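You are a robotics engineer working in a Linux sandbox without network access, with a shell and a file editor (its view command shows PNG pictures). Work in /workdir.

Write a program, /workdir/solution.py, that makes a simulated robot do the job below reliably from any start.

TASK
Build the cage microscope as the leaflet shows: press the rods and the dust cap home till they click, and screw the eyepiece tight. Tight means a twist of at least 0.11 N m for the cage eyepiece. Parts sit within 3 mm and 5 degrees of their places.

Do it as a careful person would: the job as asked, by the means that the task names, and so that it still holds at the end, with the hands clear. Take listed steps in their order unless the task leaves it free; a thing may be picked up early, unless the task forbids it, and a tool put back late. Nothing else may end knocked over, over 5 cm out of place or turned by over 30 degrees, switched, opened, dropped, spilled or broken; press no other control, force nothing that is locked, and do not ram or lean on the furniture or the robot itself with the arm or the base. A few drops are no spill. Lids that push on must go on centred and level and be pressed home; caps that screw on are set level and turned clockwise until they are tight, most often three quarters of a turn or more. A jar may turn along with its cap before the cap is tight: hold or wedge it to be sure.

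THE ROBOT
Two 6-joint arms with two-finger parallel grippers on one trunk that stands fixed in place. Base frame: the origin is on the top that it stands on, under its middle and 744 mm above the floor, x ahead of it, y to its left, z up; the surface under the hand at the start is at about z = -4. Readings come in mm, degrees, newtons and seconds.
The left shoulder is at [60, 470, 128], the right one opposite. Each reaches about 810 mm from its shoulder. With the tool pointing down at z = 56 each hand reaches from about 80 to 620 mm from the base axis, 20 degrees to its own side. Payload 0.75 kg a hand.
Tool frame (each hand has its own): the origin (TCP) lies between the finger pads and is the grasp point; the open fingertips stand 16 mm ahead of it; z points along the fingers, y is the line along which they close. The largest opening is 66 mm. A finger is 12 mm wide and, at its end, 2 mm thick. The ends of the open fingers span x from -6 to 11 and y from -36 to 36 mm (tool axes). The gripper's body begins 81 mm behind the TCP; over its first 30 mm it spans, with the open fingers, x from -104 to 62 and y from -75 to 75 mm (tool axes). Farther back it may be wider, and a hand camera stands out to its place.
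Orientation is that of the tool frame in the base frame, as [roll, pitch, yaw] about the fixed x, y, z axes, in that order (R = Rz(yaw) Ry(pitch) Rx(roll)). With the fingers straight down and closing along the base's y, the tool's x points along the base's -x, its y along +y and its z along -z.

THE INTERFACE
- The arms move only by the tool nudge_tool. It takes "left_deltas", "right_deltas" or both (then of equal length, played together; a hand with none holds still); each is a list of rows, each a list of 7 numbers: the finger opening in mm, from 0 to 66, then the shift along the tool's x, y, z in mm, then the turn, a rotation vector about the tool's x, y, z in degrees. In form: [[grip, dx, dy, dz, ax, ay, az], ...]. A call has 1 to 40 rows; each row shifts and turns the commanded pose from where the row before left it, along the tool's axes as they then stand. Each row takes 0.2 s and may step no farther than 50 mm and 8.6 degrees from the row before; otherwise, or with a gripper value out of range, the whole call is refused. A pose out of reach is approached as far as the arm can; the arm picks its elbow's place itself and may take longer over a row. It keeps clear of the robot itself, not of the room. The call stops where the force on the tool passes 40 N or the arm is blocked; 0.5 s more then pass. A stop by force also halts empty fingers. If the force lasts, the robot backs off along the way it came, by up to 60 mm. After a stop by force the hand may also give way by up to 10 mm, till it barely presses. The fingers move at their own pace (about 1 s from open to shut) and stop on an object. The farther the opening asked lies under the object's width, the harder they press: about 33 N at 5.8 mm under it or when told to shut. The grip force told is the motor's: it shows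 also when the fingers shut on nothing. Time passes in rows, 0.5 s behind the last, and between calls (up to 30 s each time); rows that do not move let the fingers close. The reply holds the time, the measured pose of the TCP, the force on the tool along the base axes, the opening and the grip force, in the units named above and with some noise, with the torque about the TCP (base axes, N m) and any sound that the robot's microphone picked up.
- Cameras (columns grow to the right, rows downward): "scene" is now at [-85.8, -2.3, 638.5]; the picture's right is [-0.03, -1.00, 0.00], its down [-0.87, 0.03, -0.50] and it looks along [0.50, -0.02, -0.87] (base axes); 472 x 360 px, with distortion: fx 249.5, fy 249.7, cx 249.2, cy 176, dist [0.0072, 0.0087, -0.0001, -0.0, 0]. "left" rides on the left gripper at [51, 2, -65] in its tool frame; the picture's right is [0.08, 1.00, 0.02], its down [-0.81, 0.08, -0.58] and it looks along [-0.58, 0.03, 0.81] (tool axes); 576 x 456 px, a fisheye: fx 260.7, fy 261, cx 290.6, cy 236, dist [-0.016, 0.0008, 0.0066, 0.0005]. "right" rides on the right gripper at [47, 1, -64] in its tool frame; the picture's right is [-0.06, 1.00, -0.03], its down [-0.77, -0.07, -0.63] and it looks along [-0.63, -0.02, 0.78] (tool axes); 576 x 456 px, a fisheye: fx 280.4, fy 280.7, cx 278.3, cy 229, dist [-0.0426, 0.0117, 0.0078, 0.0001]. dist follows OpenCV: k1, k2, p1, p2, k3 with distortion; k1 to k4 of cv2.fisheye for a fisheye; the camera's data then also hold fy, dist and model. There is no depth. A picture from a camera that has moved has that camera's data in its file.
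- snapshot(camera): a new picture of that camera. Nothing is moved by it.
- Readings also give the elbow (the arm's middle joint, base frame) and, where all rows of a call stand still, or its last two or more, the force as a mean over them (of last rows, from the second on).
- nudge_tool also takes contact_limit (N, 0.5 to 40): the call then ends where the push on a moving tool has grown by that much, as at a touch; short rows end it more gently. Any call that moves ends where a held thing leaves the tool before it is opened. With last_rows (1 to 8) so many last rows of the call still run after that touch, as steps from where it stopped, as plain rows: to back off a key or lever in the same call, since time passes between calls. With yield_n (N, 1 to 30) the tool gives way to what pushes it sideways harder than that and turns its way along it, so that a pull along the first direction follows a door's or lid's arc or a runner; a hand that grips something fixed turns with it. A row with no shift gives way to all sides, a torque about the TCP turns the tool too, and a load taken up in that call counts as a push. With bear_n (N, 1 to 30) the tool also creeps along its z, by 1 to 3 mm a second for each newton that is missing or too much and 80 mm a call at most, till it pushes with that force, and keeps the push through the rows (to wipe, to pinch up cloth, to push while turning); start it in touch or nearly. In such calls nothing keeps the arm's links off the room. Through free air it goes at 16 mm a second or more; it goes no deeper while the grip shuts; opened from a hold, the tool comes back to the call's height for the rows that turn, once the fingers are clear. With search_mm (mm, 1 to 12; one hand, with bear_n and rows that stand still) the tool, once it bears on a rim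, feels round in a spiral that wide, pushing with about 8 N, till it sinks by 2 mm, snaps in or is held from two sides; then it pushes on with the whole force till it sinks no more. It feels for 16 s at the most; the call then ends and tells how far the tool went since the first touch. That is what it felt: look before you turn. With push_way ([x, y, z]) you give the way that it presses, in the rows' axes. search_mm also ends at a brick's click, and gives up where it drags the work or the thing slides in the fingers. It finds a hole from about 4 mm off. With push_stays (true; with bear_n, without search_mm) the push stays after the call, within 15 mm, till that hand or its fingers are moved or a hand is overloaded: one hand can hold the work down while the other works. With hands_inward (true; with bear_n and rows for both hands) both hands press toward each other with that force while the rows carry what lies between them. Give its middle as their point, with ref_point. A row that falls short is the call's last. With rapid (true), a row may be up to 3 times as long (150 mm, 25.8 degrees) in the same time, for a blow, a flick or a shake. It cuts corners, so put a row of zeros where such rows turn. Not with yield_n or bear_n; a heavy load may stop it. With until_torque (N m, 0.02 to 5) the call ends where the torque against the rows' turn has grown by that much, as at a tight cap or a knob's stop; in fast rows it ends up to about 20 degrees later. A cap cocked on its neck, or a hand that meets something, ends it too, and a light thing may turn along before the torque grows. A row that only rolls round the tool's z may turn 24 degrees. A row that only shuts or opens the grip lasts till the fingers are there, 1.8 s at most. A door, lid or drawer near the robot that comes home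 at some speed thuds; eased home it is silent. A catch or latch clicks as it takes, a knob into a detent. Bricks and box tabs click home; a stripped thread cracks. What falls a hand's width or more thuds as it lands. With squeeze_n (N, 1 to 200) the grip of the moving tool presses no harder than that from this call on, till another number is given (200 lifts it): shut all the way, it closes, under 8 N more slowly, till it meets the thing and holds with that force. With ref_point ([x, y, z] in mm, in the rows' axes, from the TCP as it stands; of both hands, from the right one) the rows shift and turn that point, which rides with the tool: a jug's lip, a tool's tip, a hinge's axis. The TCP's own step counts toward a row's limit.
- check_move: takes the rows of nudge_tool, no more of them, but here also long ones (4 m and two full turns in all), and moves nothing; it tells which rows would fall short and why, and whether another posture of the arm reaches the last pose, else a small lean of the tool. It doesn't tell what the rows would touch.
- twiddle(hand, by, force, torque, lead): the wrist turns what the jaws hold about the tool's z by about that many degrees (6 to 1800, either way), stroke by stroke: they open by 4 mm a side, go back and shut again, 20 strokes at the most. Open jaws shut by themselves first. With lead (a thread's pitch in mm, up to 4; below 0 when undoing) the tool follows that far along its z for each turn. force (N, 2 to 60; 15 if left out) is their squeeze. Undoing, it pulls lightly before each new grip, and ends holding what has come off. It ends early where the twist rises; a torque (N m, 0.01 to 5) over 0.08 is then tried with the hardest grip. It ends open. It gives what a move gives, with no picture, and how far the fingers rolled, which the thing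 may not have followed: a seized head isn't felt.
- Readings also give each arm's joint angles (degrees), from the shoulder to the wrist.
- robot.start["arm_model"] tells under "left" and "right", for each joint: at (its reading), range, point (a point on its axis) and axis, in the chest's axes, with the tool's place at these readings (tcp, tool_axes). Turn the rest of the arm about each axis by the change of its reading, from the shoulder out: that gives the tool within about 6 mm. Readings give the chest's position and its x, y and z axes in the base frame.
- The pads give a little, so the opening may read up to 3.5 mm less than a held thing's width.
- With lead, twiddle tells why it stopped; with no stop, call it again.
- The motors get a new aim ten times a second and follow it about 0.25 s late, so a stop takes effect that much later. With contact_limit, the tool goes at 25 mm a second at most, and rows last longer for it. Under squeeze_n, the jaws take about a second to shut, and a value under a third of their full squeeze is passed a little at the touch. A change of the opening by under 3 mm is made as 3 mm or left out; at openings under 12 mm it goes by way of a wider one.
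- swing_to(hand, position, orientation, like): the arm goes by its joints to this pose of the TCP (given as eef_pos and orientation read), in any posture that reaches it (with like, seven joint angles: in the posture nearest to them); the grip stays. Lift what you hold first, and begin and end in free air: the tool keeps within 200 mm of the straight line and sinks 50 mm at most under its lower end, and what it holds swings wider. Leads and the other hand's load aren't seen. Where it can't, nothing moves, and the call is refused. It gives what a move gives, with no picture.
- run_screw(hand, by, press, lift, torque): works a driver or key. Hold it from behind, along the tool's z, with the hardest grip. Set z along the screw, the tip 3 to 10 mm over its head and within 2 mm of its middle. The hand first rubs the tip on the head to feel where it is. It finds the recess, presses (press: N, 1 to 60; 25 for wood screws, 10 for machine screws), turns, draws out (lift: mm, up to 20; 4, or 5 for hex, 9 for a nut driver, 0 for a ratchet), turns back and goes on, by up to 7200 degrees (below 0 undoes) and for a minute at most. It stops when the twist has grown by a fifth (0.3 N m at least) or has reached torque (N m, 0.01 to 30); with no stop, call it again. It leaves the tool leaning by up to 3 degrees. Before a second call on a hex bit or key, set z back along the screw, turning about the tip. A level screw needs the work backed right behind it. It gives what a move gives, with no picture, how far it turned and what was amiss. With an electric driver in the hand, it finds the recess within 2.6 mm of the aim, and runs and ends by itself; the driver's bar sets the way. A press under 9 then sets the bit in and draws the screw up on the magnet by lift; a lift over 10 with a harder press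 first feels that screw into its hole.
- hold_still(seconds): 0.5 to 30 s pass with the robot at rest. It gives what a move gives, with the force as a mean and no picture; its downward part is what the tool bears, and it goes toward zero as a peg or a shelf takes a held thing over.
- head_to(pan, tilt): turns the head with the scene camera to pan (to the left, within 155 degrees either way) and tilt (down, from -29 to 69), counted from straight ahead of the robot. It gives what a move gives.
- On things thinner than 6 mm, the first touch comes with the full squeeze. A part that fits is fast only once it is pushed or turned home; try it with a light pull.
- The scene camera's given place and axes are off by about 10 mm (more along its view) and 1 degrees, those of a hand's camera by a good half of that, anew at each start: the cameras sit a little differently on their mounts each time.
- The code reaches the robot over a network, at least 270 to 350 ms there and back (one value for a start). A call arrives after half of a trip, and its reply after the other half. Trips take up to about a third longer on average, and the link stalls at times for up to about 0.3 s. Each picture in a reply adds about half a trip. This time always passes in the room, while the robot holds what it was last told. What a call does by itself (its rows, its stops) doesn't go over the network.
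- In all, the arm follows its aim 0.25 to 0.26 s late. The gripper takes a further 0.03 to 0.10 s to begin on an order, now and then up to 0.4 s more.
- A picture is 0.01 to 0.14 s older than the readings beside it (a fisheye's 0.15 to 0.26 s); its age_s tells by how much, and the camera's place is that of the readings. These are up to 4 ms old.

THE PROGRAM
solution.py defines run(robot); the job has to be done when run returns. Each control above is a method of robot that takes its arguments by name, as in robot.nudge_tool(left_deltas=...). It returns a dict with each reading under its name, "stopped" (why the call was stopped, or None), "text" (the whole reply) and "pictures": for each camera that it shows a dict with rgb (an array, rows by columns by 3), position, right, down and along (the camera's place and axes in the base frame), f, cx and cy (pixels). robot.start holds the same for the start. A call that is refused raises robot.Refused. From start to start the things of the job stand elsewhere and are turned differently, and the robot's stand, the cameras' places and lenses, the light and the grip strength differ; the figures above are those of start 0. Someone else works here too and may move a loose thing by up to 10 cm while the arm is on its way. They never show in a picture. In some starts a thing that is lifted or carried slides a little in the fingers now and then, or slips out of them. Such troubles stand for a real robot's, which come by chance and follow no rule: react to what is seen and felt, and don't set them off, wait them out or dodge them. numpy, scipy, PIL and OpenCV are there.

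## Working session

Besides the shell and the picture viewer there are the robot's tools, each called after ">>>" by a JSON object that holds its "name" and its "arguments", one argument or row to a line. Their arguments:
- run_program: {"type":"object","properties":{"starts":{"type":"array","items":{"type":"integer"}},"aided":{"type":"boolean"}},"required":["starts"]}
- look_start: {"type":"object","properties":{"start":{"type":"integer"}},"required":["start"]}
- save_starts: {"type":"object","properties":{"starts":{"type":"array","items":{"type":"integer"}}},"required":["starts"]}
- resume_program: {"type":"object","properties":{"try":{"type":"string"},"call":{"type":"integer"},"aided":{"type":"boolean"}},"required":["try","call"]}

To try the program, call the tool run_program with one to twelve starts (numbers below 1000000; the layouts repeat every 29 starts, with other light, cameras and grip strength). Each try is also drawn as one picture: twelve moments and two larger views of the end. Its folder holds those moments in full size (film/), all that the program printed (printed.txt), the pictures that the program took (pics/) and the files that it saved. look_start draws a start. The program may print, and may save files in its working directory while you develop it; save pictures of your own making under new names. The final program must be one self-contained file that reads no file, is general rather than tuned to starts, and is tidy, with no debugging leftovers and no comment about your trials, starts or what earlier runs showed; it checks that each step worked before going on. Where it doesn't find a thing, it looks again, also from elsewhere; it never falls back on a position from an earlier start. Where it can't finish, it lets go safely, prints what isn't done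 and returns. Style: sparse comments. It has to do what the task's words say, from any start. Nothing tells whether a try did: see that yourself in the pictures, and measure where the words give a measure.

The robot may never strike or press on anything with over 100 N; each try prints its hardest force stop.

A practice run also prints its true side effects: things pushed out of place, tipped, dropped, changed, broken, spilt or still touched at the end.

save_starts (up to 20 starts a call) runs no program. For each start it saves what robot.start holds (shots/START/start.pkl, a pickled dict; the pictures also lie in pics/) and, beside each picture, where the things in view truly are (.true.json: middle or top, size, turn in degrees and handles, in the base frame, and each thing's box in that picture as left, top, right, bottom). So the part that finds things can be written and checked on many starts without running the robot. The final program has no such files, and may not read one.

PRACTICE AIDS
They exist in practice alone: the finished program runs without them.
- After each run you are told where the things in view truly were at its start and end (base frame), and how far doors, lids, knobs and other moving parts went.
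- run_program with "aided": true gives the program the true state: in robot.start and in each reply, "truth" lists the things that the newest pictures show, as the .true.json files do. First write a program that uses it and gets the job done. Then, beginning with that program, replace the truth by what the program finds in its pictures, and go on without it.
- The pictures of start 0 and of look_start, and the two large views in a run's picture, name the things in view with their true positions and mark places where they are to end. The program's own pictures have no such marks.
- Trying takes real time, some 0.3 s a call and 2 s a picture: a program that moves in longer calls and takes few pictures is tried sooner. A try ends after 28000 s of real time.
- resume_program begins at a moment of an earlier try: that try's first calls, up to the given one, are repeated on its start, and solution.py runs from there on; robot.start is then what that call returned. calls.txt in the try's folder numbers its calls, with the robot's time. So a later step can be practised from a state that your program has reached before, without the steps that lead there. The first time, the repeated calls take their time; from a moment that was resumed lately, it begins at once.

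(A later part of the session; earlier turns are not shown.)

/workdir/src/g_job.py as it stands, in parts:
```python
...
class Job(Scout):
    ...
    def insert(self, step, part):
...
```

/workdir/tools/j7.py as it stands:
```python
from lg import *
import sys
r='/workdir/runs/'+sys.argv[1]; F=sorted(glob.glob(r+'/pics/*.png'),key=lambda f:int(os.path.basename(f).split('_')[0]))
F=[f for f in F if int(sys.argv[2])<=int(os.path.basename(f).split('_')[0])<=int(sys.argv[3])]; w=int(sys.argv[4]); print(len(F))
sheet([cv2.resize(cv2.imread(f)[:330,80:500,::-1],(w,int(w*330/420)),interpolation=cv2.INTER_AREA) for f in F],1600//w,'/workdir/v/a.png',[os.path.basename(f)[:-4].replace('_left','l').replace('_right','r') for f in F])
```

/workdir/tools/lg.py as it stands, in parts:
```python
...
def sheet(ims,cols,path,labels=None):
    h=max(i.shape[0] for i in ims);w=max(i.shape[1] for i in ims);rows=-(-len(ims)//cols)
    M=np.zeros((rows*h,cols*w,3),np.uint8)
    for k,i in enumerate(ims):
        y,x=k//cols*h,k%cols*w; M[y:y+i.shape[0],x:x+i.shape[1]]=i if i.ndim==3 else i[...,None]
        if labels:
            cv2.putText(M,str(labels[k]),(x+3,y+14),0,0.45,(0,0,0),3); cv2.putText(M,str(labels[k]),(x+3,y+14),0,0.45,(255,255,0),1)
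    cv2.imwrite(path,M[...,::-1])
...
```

```bash
cd /workdir && ls runs/035_start1027 runs/035_start1027/film && python3 - <<'E'
import sys,glob,cv2
sys.path.insert(0,'tools')
from lg import sheet
ims=[];lab=[]
for d in sorted(glob.glob('runs/035_*')):
    f=sorted(glob.glob(d+'/film/11_*.png'))[0]
    im=cv2.imread(f)[...,::-1]
    print(f,im.shape)
    s=480/im.shape[1]
    ims.append(cv2.resize(im,None,fx=s,fy=s,interpolation=cv2.INTER_AREA));lab.append(d[-4:])
sheet(ims,4,'v/end035.png',lab)
E
```

```text
runs/035_start1027:
calls.txt
film
film.png
pics
printed.txt
solution.py

runs/035_start1027/film:
00_0s.png
01_53s.png
02_98s.png
03_195s.png
04_288s.png
05_461s.png
06_639s.png
07_933s.png
08_1093s.png
09_1350s.png
10_1587s.png
11_1910s.png
runs/035_start1027/film/11_1910s.png (400, 640, 3)
runs/035_start1028/film/11_1667s.png (400, 640, 3)
runs/035_start1029/film/11_1528s.png (400, 640, 3)
runs/035_start1030/film/11_1758s.png (400, 640, 3)
runs/035_start1031/film/11_1963s.png (400, 640, 3)
runs/035_start1032/film/11_1725s.png (400, 640, 3)
runs/035_start1033/film/11_1888s.png (400, 640, 3)
runs/035_start1034/film/11_2085s.png (400, 640, 3)
runs/035_start1035/film/11_1484s.png (400, 640, 3)
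runs/035_start1036/film/11_1753s.png (400, 640, 3)
runs/035_start1037/film/11_1729s.png (400, 640, 3)
runs/035_start1038/film/11_1693s.png (400, 640, 3)
```

View /workdir/v/end035.png

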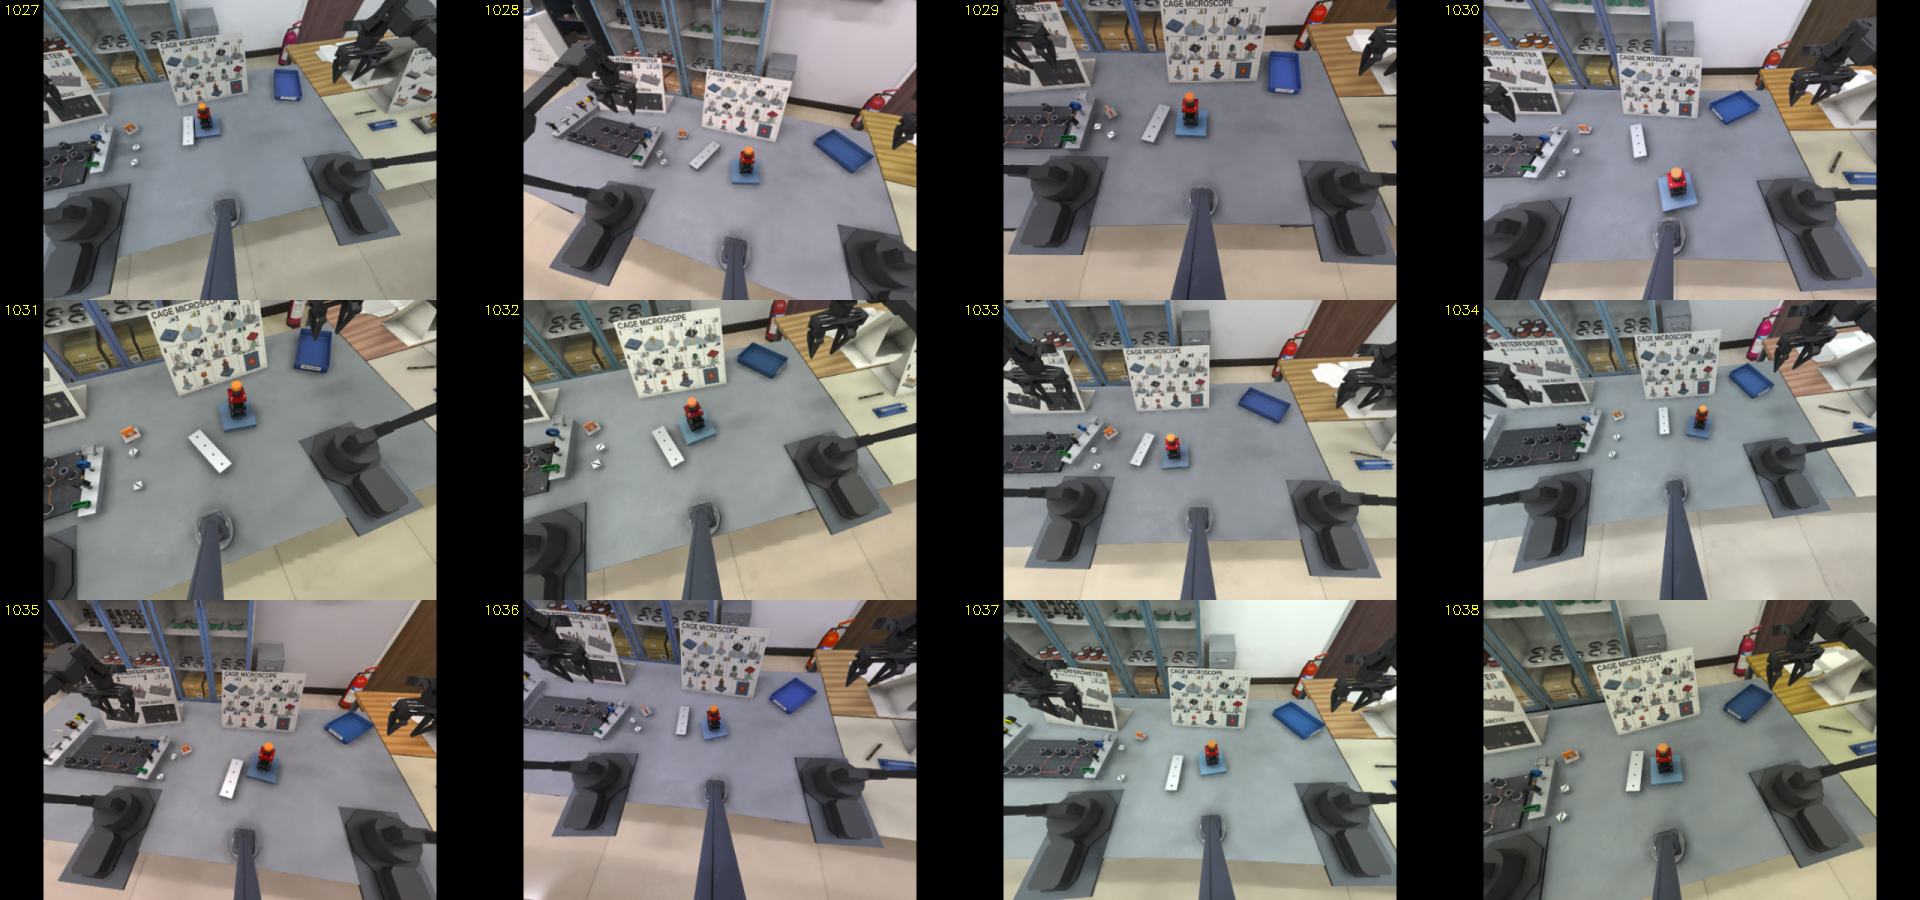

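```bash
cd /workdir && md5sum solution.py runs/035_start1027/solution.py && for d in runs/035_*; do echo "== $d"; cat $d/printed.txt | cut -c1-200; done; grep -nE "open\(|pickle|truth|imwrite|np\.load|np\.save" solution.py; grep -n "#" solution.py | head -40
```

```text
34c8e3dfb2e6b8c4cc970695afcb7437  solution.py
34c8e3dfb2e6b8c4cc970695afcb7437  runs/035_start1027/solution.py
== runs/035_start1027
Trying the head plate again: the head plate is not where it was
The microscope is built.
== runs/035_start1028
Trying the plate again: the plate is not where it was
The microscope is built.
== runs/035_start1029
The microscope is built.
== runs/035_start1030
Trying the plate again: stopped in row 5 (right hand): the held thing left the tool; the commanded pose is now the measured one
The microscope is built.
== runs/035_start1031
Trying the target cell again: the target cell is not where it was
Trying the head plate again: stopped in row 7 (right hand): the held thing left the tool; the commanded pose is now the measured one
Trying the head plate again: the base is not where it was
Trying the eyepiece again: stopped in row 6 (right hand): the held thing left the tool; the commanded pose is now the measured one
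The microscope is built.
== runs/035_start1032
Trying the plate again: the plate is not where it was
The microscope is built.
== runs/035_start1033
The microscope is built.
== runs/035_start1034
Trying the plate again: stopped in row 3 (right hand): the held thing left the tool; the commanded pose is now the measured one
Trying the plate again: the plate is not where it was
The microscope is built.
== runs/035_start1035
The microscope is built.
== runs/035_start1036
The microscope is built.
== runs/035_start1037
Trying the short tube again: the short tube is not where it was
The microscope is built.
== runs/035_start1038
Trying the objective again: the objective is not where it was
The microscope is built.
23:# ---------------------------------------------------------------- geometry
68:# ---------------------------------------------------------------- arms
73:STIFFNESS = np.array([70, 119, 126, 42, 42, 17.])  # N mm per square degree
107:    # shoulder place and tilt, joint offsets, camera place and turn
256:# ---------------------------------------------------------------- parts
332:# A top face's colour: ranges of the logarithms of brightness, red/green and blue/green, less the table's.
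396:# Sections of a finger: tool z, from x, to x, and its inner and outer face beyond half the opening.
445:# ---------------------------------------------------------------- pictures
733:# ---------------------------------------------------------------- calibration
841:# ---------------------------------------------------------------- search for things in any pose
955:# ---------------------------------------------------------------- planning
957:# How high over a part's bottom the fingers end, how far short of its axis, and the tool's leans by preference.
1163:# ---------------------------------------------------------------- the job
1165:# Where the right hand surveys the table from: pads' x, y, z, turn and lean. The left one mirrors it.
1170:# The leaflet's order: each part, its seat over the base's bottom, and the height at which it begins to engage.
1179:THREAD = 3.5  # mm that the eyepiece sinks as it is screwed in
1180:TIGHT = .11  # N m
```

>>> {"name": "run_program", "arguments": {
  "starts": [1039,1040,1041,1042,1043]
}}

```text
start 1039: the program ran to its end; ended at 1696 s after 777 calls; force stops 0; side effects: none; picture: runs/036_start1039/film.png
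truly, at the start (base frame, mm): cage base middle [272.0, -11.0, 2.0], turned -94.0 degrees; lamp puck middle [132.0, -28.0, 5.0], turned 146.0 degrees; cage plate middle [471.0, -294.0, -4.0], turned 152.0 degrees; target cell middle [272.0, -245.0, -1.0], turned -87.0 degrees; short spacer tube middle [361.0, -64.0, 0.0], turned 138.0 degrees; cage plate middle [318.0, -370.0, -4.0], turned -64.0 degrees; objective cell middle [358.0, 311.0, -1.0], turned -141.0 degrees; long spacer tube middle [424.0, -133.0, 6.0], turned 161.0 degrees; head plate middle [393.0, -216.0, -1.0], turned -151.0 degrees; cage rod middle [250.0, 131.0, 56.0], turned -41.0 degrees; cage rod middle [295.0, 132.0, 56.0], turned -71.0 degrees; cage rod middle [337.0, 136.0, 56.0], turned 169.0 degrees; cage rod middle [380.0, 138.0, 56.0], turned -44.0 degrees; cage eyepiece middle [286.0, -180.0, 5.0], turned 22.0 degrees; dust cap middle [125.0, 36.0, -3.0], turned 121.0 degrees; rod stand middle [315.0, 135.0, 4.0], turned -87.0 degrees
truly, at the end (base frame, mm): cage base middle [272.0, -11.0, 2.0], turned -94.0 degrees; lamp puck middle [272.0, -11.0, 15.0], turned 125.0 degrees; cage plate middle [272.0, -10.0, 35.0], turned 176.0 degrees; short spacer tube middle [272.0, -12.0, 50.0], turned 120.0 degrees; cage plate middle [272.0, -10.0, 66.0], turned -94.0 degrees; long spacer tube middle [272.0, -11.0, 87.0], turned -173.0 degrees; head plate middle [272.0, -11.0, 111.0], turned 175.0 degrees; cage rod middle [293.0, 7.0, 62.0], turned -169.0 degrees; cage rod middle [251.0, -28.0, 62.0], turned -169.0 degrees; cage rod middle [290.0, -31.0, 62.0], turned 74.0 degrees; cage rod middle [254.0, 10.0, 62.0], turned -175.0 degrees; cage eyepiece middle [272.0, -11.0, 132.0],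 turned 38.0 degrees; dust cap middle [272.0, -11.0, 149.0], turned -122.0 degrees; steering mirror middle [333.0, 454.0, 40.0], turned -85.0 degrees; expander lens middle [394.0, 459.0, 40.0], turned -85.0 degrees; phase plate holder middle [267.0, 449.0, 26.0], turned -85.0 degrees
Trying the lamp again: the lamp is not where it was
The microscope is built.

start 1040: the program ran to its end; ended at 1524 s after 718 calls; force stops 0; side effects: none; picture: runs/036_start1040/film.png
truly, at the start (base frame, mm): cage base middle [243.0, -32.0, 12.0], turned -163.0 degrees; lamp puck middle [362.0, 289.0, 15.0], turned -135.0 degrees; cage plate middle [236.0, -330.0, 6.0], turned 159.0 degrees; target cell middle [426.0, 146.0, 9.0], turned -157.0 degrees; short spacer tube middle [418.0, 33.0, 10.0], turned -15.0 degrees; cage plate middle [483.0, -82.0, 6.0], turned -115.0 degrees; objective cell middle [375.0, -61.0, 9.0], turned 3.0 degrees; long spacer tube middle [389.0, -250.0, 16.0], turned -80.0 degrees; head plate middle [473.0, -163.0, 9.0], turned 169.0 degrees; cage rod middle [176.0, 117.0, 68.0], turned 136.0 degrees; cage rod middle [221.0, 116.0, 68.0], turned -13.0 degrees; cage rod middle [267.0, 116.0, 68.0], turned 136.0 degrees; cage rod middle [311.0, 117.0, 68.0], turned 88.0 degrees; cage eyepiece middle [286.0, -192.0, 15.0], turned 128.0 degrees; dust cap middle [218.0, 213.0, 7.0], turned -82.0 degrees; rod stand middle [244.0, 116.0, 14.0], turned -91.0 degrees
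truly, at the end (base frame, mm): cage base middle [243.0, -32.0, 12.0], turned -163.0 degrees; cage plate middle [243.0, -32.0, 46.0], turned 108.0 degrees; cage plate middle [243.0, -32.0, 78.0], turned 18.0 degrees; long spacer tube middle [242.0, -32.0, 101.0], turned 133.0 degrees; head plate middle [243.0, -32.0, 125.0], turned -73.0 degrees; cage rod middle [268.0, -45.0, 75.0], turned 152.0 degrees; cage rod middle [217.0, -19.0, 75.0], turned 145.0 degrees; cage rod middle [256.0, -7.0, 75.0], turned 17.0 degrees; cage eyepiece middle [243.0, -32.0, 148.0], turned 58.0 degrees; dust cap middle [243.0, -32.0, 165.0], turned 130.0 degrees; expander lens middle [329.0, 466.0, 46.0], turned -89.0 degrees; steering mirror middle [272.0, 465.0, 46.0], turned -89.0 degrees; cube platform middle [389.0, 468.0, 34.0], turned -89.0 degrees; phase plate holder middle [209.0, 463.0, 33.0], turned -89.0 degrees; post stand middle [299.0, 465.0, 14.0], turned -89.0 degrees; beam splitter cube middle [261.0, 376.0, 13.0], turned -40.0 degrees
The microscope is built.

start 1041: the program ran to its end; ended at 1691 s after 803 calls; force stops 0; side effects: none; picture: runs/036_start1041/film.png
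truly, at the start (base frame, mm): cage base middle [322.0, -2.0, 4.0], turned -99.0 degrees; lamp puck middle [505.0, 288.0, 7.0], turned -8.0 degrees; cage plate middle [514.0, 215.0, -2.0], turned 149.0 degrees; target cell middle [161.0, 105.0, 1.0], turned 27.0 degrees; short spacer tube middle [521.0, 121.0, 2.0], turned 125.0 degrees; cage plate middle [433.0, 85.0, -2.0], turned -118.0 degrees; objective cell middle [95.0, -95.0, 1.0], turned 171.0 degrees; long spacer tube middle [504.0, 40.0, 8.0], turned 143.0 degrees; head plate middle [340.0, -305.0, 0.0], turned 103.0 degrees; cage rod middle [292.0, 197.0, 60.0], turned -129.0 degrees; cage rod middle [338.0, 189.0, 60.0], turned -104.0 degrees; cage rod middle [382.0, 176.0, 60.0], turned -101.0 degrees; cage rod middle [427.0, 165.0, 60.0], turned -121.0 degrees; cage eyepiece middle [433.0, -69.0, 7.0], turned -26.0 degrees; dust cap middle [145.0, 223.0, -1.0], turned -126.0 degrees; rod stand middle [361.0, 181.0, 6.0], turned -104.0 degrees
truly, at the end (base frame, mm): cage base middle [322.0, -2.0, 4.0], turned -99.0 degrees; lamp puck middle [321.0, -1.0, 17.0], turned -47.0 degrees; cage plate middle [322.0, -2.0, 70.0], turned 82.0 degrees; short spacer tube middle [321.0, -2.0, 54.0], turned -18.0 degrees; cage plate middle [322.0, -2.0, 38.0], turned 172.0 degrees; long spacer tube middle [320.0, -1.0, 92.0], turned 15.0 degrees; head plate middle [321.0, -1.0, 116.0], turned -99.0 degrees; cage rod middle [344.0, 15.0, 66.0], turned -34.0 degrees; cage rod middle [338.0, -24.0, 66.0], turned -36.0 degrees; cage rod middle [305.0, 21.0, 66.0], turned -23.0 degrees; cage rod middle [299.0, -18.0, 66.0], turned -143.0 degrees; cage eyepiece middle [321.0, -1.0, 139.0], turned 172.0 degrees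; dust cap middle [321.0, -1.0, 156.0], turned 104.0 degrees; steering mirror middle [317.0, 555.0, 40.0], turned -89.0 degrees; expander lens middle [376.0, 556.0, 40.0], turned -89.0 degrees; phase plate holder middle [252.0, 554.0, 27.0], turned -89.0 degrees
Trying the plate again: the plate is not where it was
The microscope is built.

start 1042: the program ran to its end; ended at 2147 s after 958 calls; force stops 0; side effects: none; picture: runs/036_start1042/film.png
truly, at the start (base frame, mm): cage base middle [291.0, 58.0, 4.0], turned -173.0 degrees; lamp puck middle [93.0, 29.0, 7.0], turned 156.0 degrees; cage plate middle [501.0, -171.0, -2.0], turned 57.0 degrees; target cell middle [252.0, -138.0, 1.0], turned 17.0 degrees; short spacer tube middle [379.0, 358.0, 2.0], turned 52.0 degrees; cage plate middle [431.0, -42.0, -2.0], turned 47.0 degrees; objective cell middle [351.0, 245.0, 1.0], turned -7.0 degrees; long spacer tube middle [247.0, -245.0, 9.0], turned -61.0 degrees; head plate middle [129.0, -209.0, 1.0], turned 19.0 degrees; cage rod middle [216.0, 202.0, 64.0], turned -121.0 degrees; cage rod middle [268.0, 192.0, 64.0], turned -101.0 degrees; cage rod middle [310.0, 183.0, 64.0], turned -133.0 degrees; cage rod middle [362.0, 173.0, 64.0], turned -101.0 degrees; cage eyepiece middle [296.0, 348.0, 7.0], turned 159.0 degrees; dust cap middle [344.0, -205.0, -1.0], turned -18.0 degrees; phase plate middle [441.0, 417.0, 20.0], turned -78.0 degrees
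truly, at the end (base frame, mm): cage base middle [291.0, 58.0, 4.0], turned -173.0 degrees; lamp puck middle [291.0, 58.0, 18.0], turned -16.0 degrees; cage plate middle [292.0, 58.0, 41.0], turned 97.0 degrees; short spacer tube middle [292.0, 58.0, 58.0], turned 178.0 degrees; cage plate middle [292.0, 59.0, 75.0], turned 97.0 degrees; long spacer tube middle [292.0, 60.0, 98.0], turned 142.0 degrees; head plate middle [291.0, 59.0, 125.0], turned -83.0 degrees; cage rod middle [315.0, 39.0, 71.0], turned 121.0 degrees; cage rod middle [273.0, 35.0, 71.0], turned 86.0 degrees; cage rod middle [268.0, 77.0, 71.0], turned 71.0 degrees; cage eyepiece middle [291.0, 59.0, 149.0], turned 111.0 degrees; dust cap middle [291.0, 59.0, 167.0], turned 81.0 degrees; steering mirror middle [285.0, 510.0, 36.0], turned -70.0 degrees; expander lens middle [336.0, 528.0, 36.0], turned -70.0 degrees; cube platform middle [391.0, 548.0, 25.0], turned -70.0 degrees; phase plate holder middle [228.0, 489.0, 24.0], turned -70.0 degrees
Trying the rod again: stopped in row 3 (left hand): the held thing left the tool; the commanded pose is now the measured one
Trying the dust cap again: the dust cap is not where it was
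The microscope is built.

start 1043: the program ran to its end; ended at 1796 s after 861 calls; force stops 0; side effects: none; picture: runs/036_start1043/film.png
truly, at the start (base frame, mm): cage base middle [463.0, 366.0, 5.0], turned 96.0 degrees; lamp puck middle [455.0, -230.0, 8.0], turned -99.0 degrees; cage plate middle [475.0, -149.0, -1.0], turned -47.0 degrees; target cell middle [234.0, 266.0, 2.0], turned 174.0 degrees; short spacer tube middle [354.0, 296.0, 3.0], turned 23.0 degrees; cage plate middle [325.0, 55.0, -1.0], turned 121.0 degrees; objective cell middle [198.0, -263.0, 2.0], turned 65.0 degrees; long spacer tube middle [392.0, 9.0, 9.0], turned 61.0 degrees; head plate middle [238.0, -12.0, 2.0], turned -25.0 degrees; cage rod middle [249.0, 163.0, 64.0], turned -129.0 degrees; cage rod middle [299.0, 164.0, 64.0], turned -90.0 degrees; cage rod middle [344.0, 165.0, 64.0], turned -91.0 degrees; cage rod middle [392.0, 164.0, 64.0], turned -91.0 degrees; cage eyepiece middle [418.0, 61.0, 8.0], turned -117.0 degrees; dust cap middle [376.0, -247.0, 0.0], turned 149.0 degrees; rod stand middle [322.0, 164.0, 7.0], turned -91.0 degrees
truly, at the end (base frame, mm): cage base middle [463.0, 366.0, 5.0], turned 96.0 degrees; cage plate middle [463.0, 366.0, 74.0], turned 97.0 degrees; short spacer tube middle [463.0, 366.0, 58.0], turned 36.0 degrees; cage plate middle [463.0, 366.0, 41.0], turned -174.0 degrees; long spacer tube middle [464.0, 366.0, 97.0], turned 96.0 degrees; head plate middle [463.0, 365.0, 123.0], turned -174.0 degrees; cage rod middle [486.0, 347.0, 70.0], turned -160.0 degrees; cage rod middle [444.0, 343.0, 70.0], turned -179.0 degrees; cage rod middle [440.0, 384.0, 70.0], turned -86.0 degrees; cage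 rod middle [482.0, 389.0, 70.0], turned 2.0 degrees; cage eyepiece middle [463.0, 365.0, 147.0], turned -64.0 degrees; dust cap middle [463.0, 365.0, 165.0], turned 108.0 degrees; steering mirror middle [312.0, 557.0, 39.0], turned -87.0 degrees; expander lens middle [369.0, 560.0, 39.0], turned -87.0 degrees; phase plate middle [389.0, 476.0, 22.0], turned -90.0 degrees; phase plate holder middle [249.0, 553.0, 26.0], turned -87.0 degrees
The microscope is built.
```

View /workdir/runs/036_start1042/film.png

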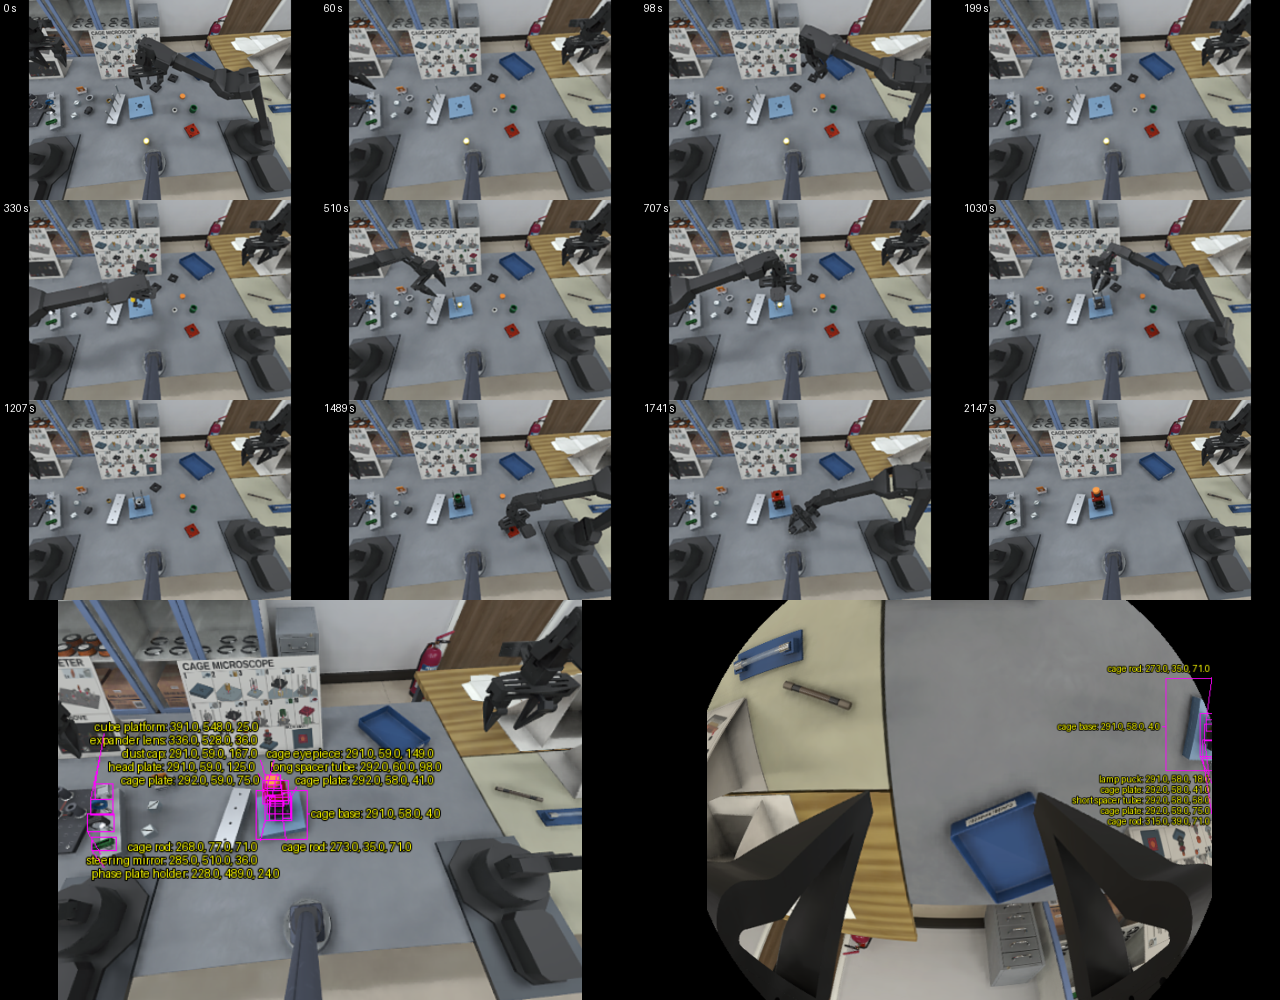

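```bash
cd /workdir && cat j7.py; for r in 036_start1042 036_start1040 035_start1030; do echo == $r; ls runs/$r/pics | grep png | wc -l; ls runs/$r/pics | grep png | tail -5; done; head -5 runs/036_start1042/calls.txt | cut -c1-250; grep -ciE "click" runs/03[56]_*/calls.txt; grep -iE "thud|left the tool|crack" runs/03[56]_*/calls.txt | cut -c1-260
```

```text
== 036_start1042
123
979_right.png
983_right.png
986_right.png
992_right.png
999_right.png
== 036_start1040
87
729_right.png
735_left.png
741_left.png
748_left.png
775_left.png
== 035_start1030
95
838_right.png
842_right.png
848_right.png
855_right.png
880_left.png
1 1.2 s swing_to
2 3.4 s swing_to
3 4.7 s nudge_tool
4 5.7 s swing_to
5 6.0 s snapshot
runs/035_start1027/calls.txt:0
runs/035_start1028/calls.txt:0
runs/035_start1029/calls.txt:0
runs/035_start1030/calls.txt:0
runs/035_start1031/calls.txt:0
runs/035_start1032/calls.txt:0
runs/035_start1033/calls.txt:0
runs/035_start1034/calls.txt:0
runs/035_start1035/calls.txt:0
runs/035_start1036/calls.txt:0
runs/035_start1037/calls.txt:0
runs/035_start1038/calls.txt:0
runs/036_start1039/calls.txt:0
runs/036_start1040/calls.txt:0
runs/036_start1041/calls.txt:0
runs/036_start1042/calls.txt:0
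runs/036_start1043/calls.txt:0cat: j7.py: No such file or directory
```

```bash
cd /workdir && python3 - <<'E'
import sys,glob,cv2,os
sys.path.insert(0,'tools')
from lg import sheet
ims=[];lab=[]
for r in ['036_start1042','036_start1040','035_start1030']:
    fs=sorted([f for f in glob.glob(f'runs/{r}/pics/*.png') if 'scene' not in f],key=lambda f:int(os.path.basename(f).split('_')[0]))
    n=len(fs)
    a=int(n*.56)
    for f in fs[a:a+20:2]:
        im=cv2.imread(f)[...,::-1]
        ims.append(cv2.resize(im,None,fx=.66,fy=.66,interpolation=cv2.INTER_AREA));lab.append(r[-4:]+' '+os.path.basename(f))
sheet(ims,5,'v/rods036.png',lab)
E
```

```text
(no output)
```

View /workdir/v/rods036.png

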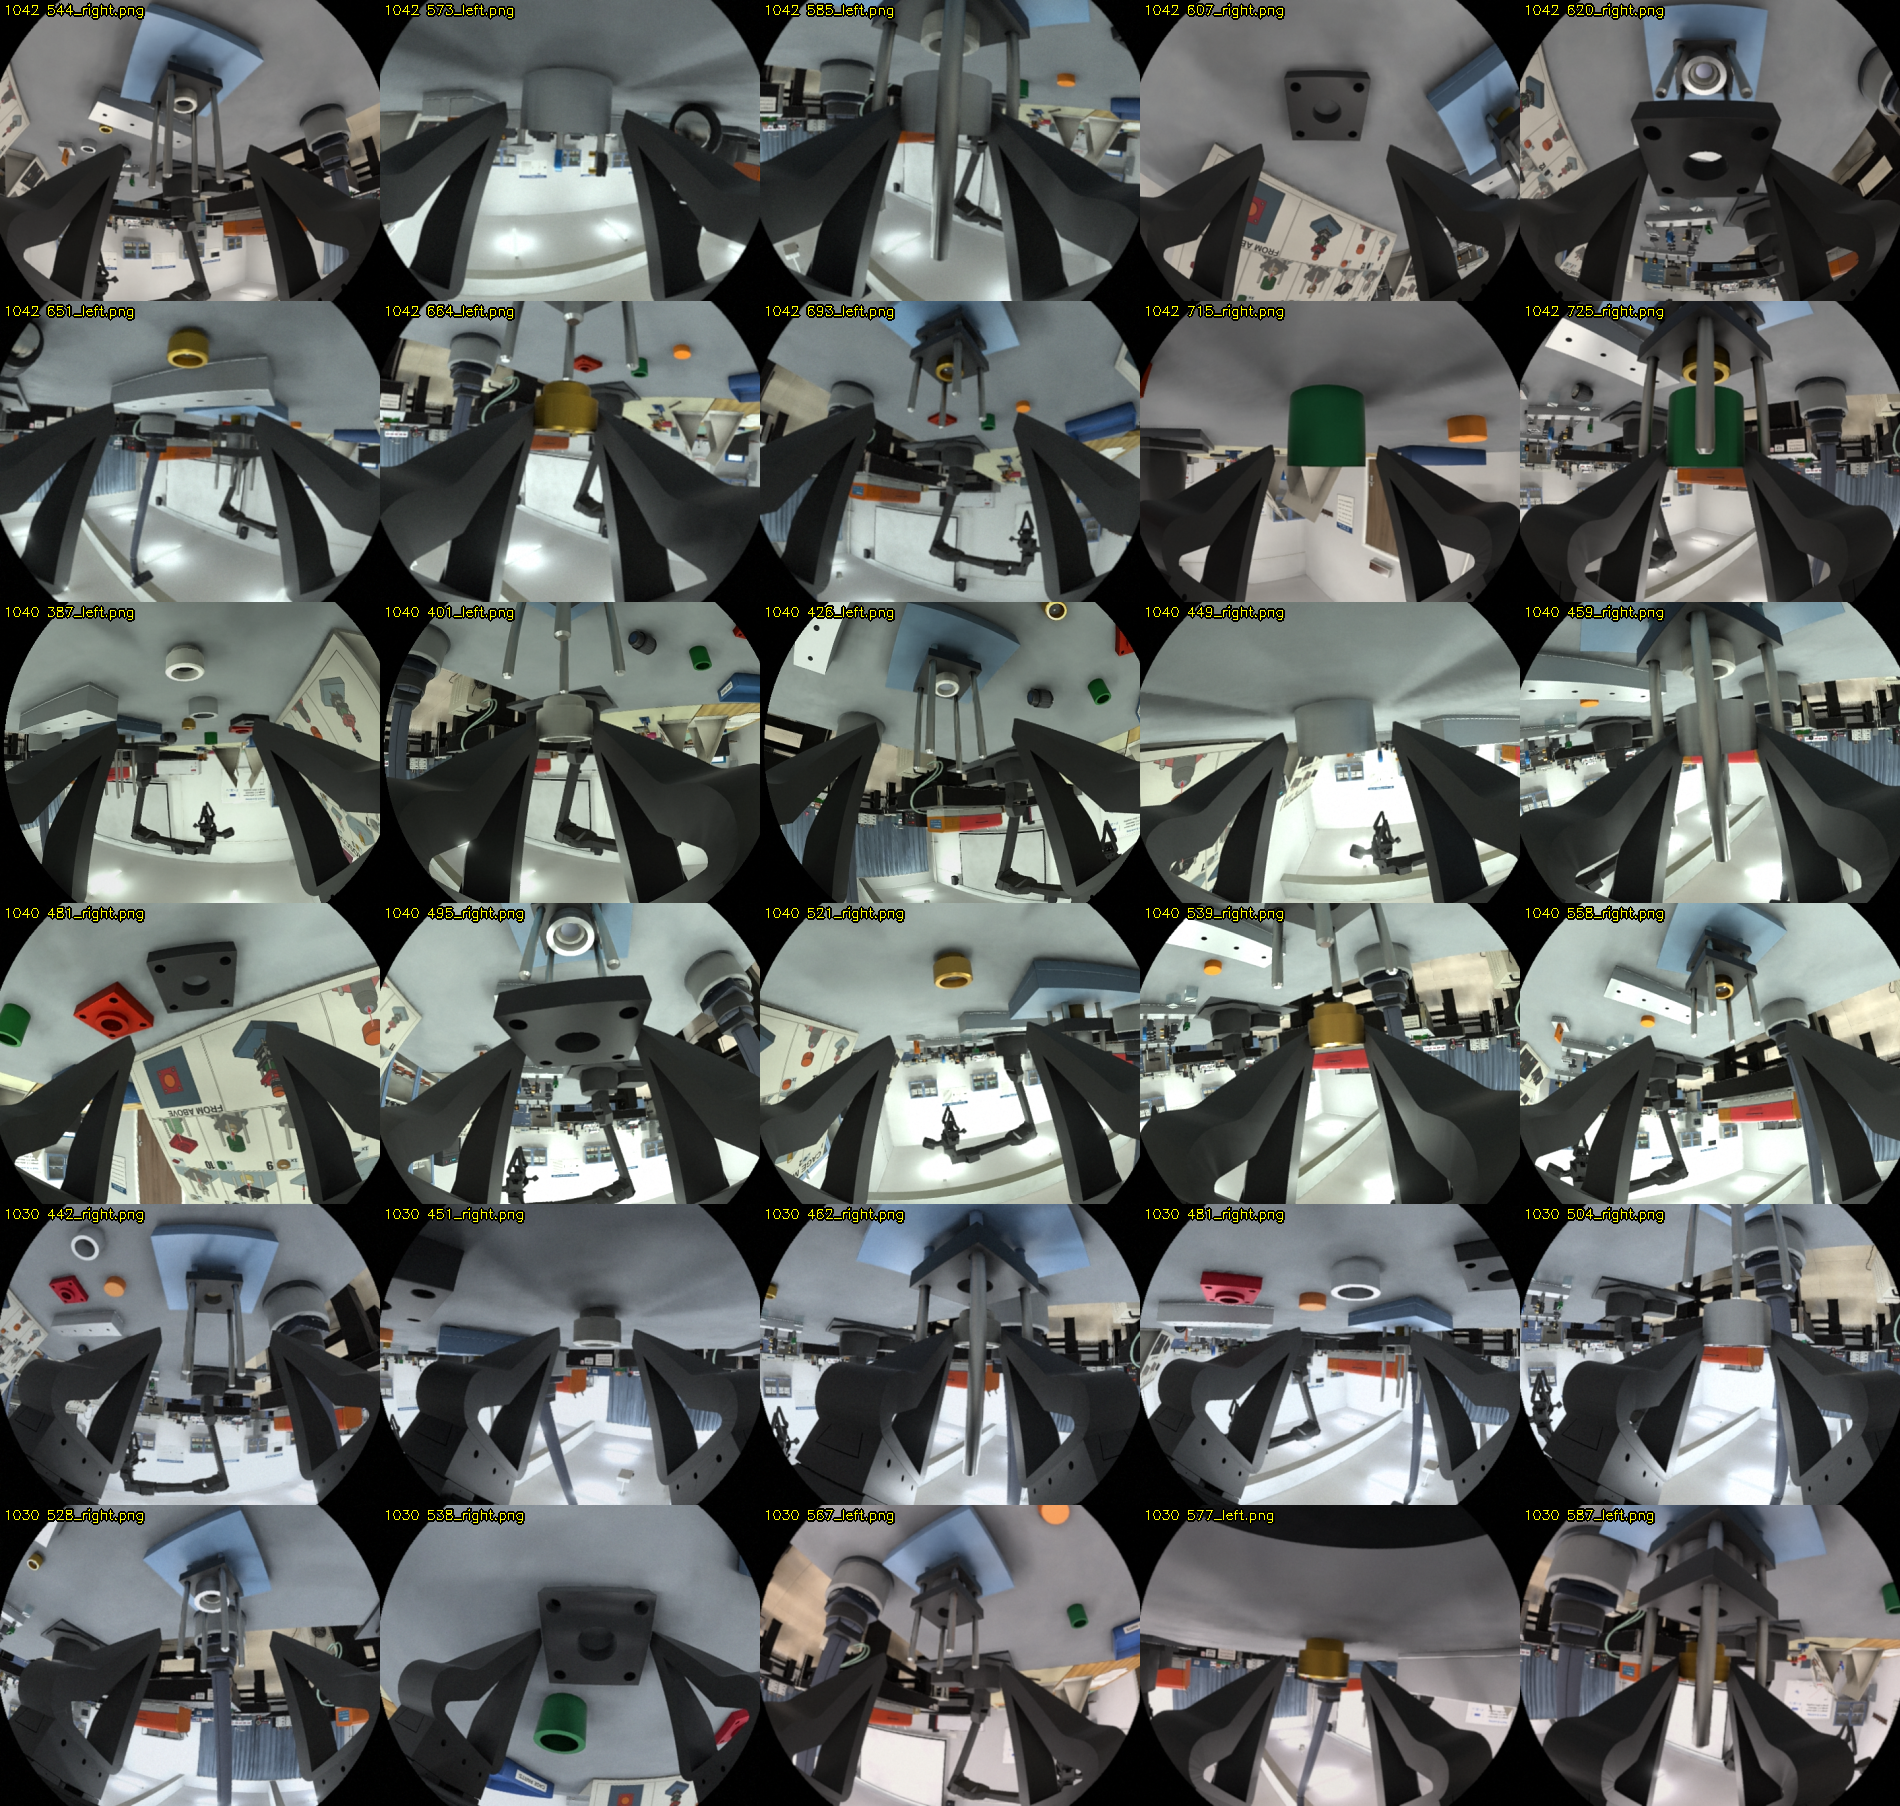

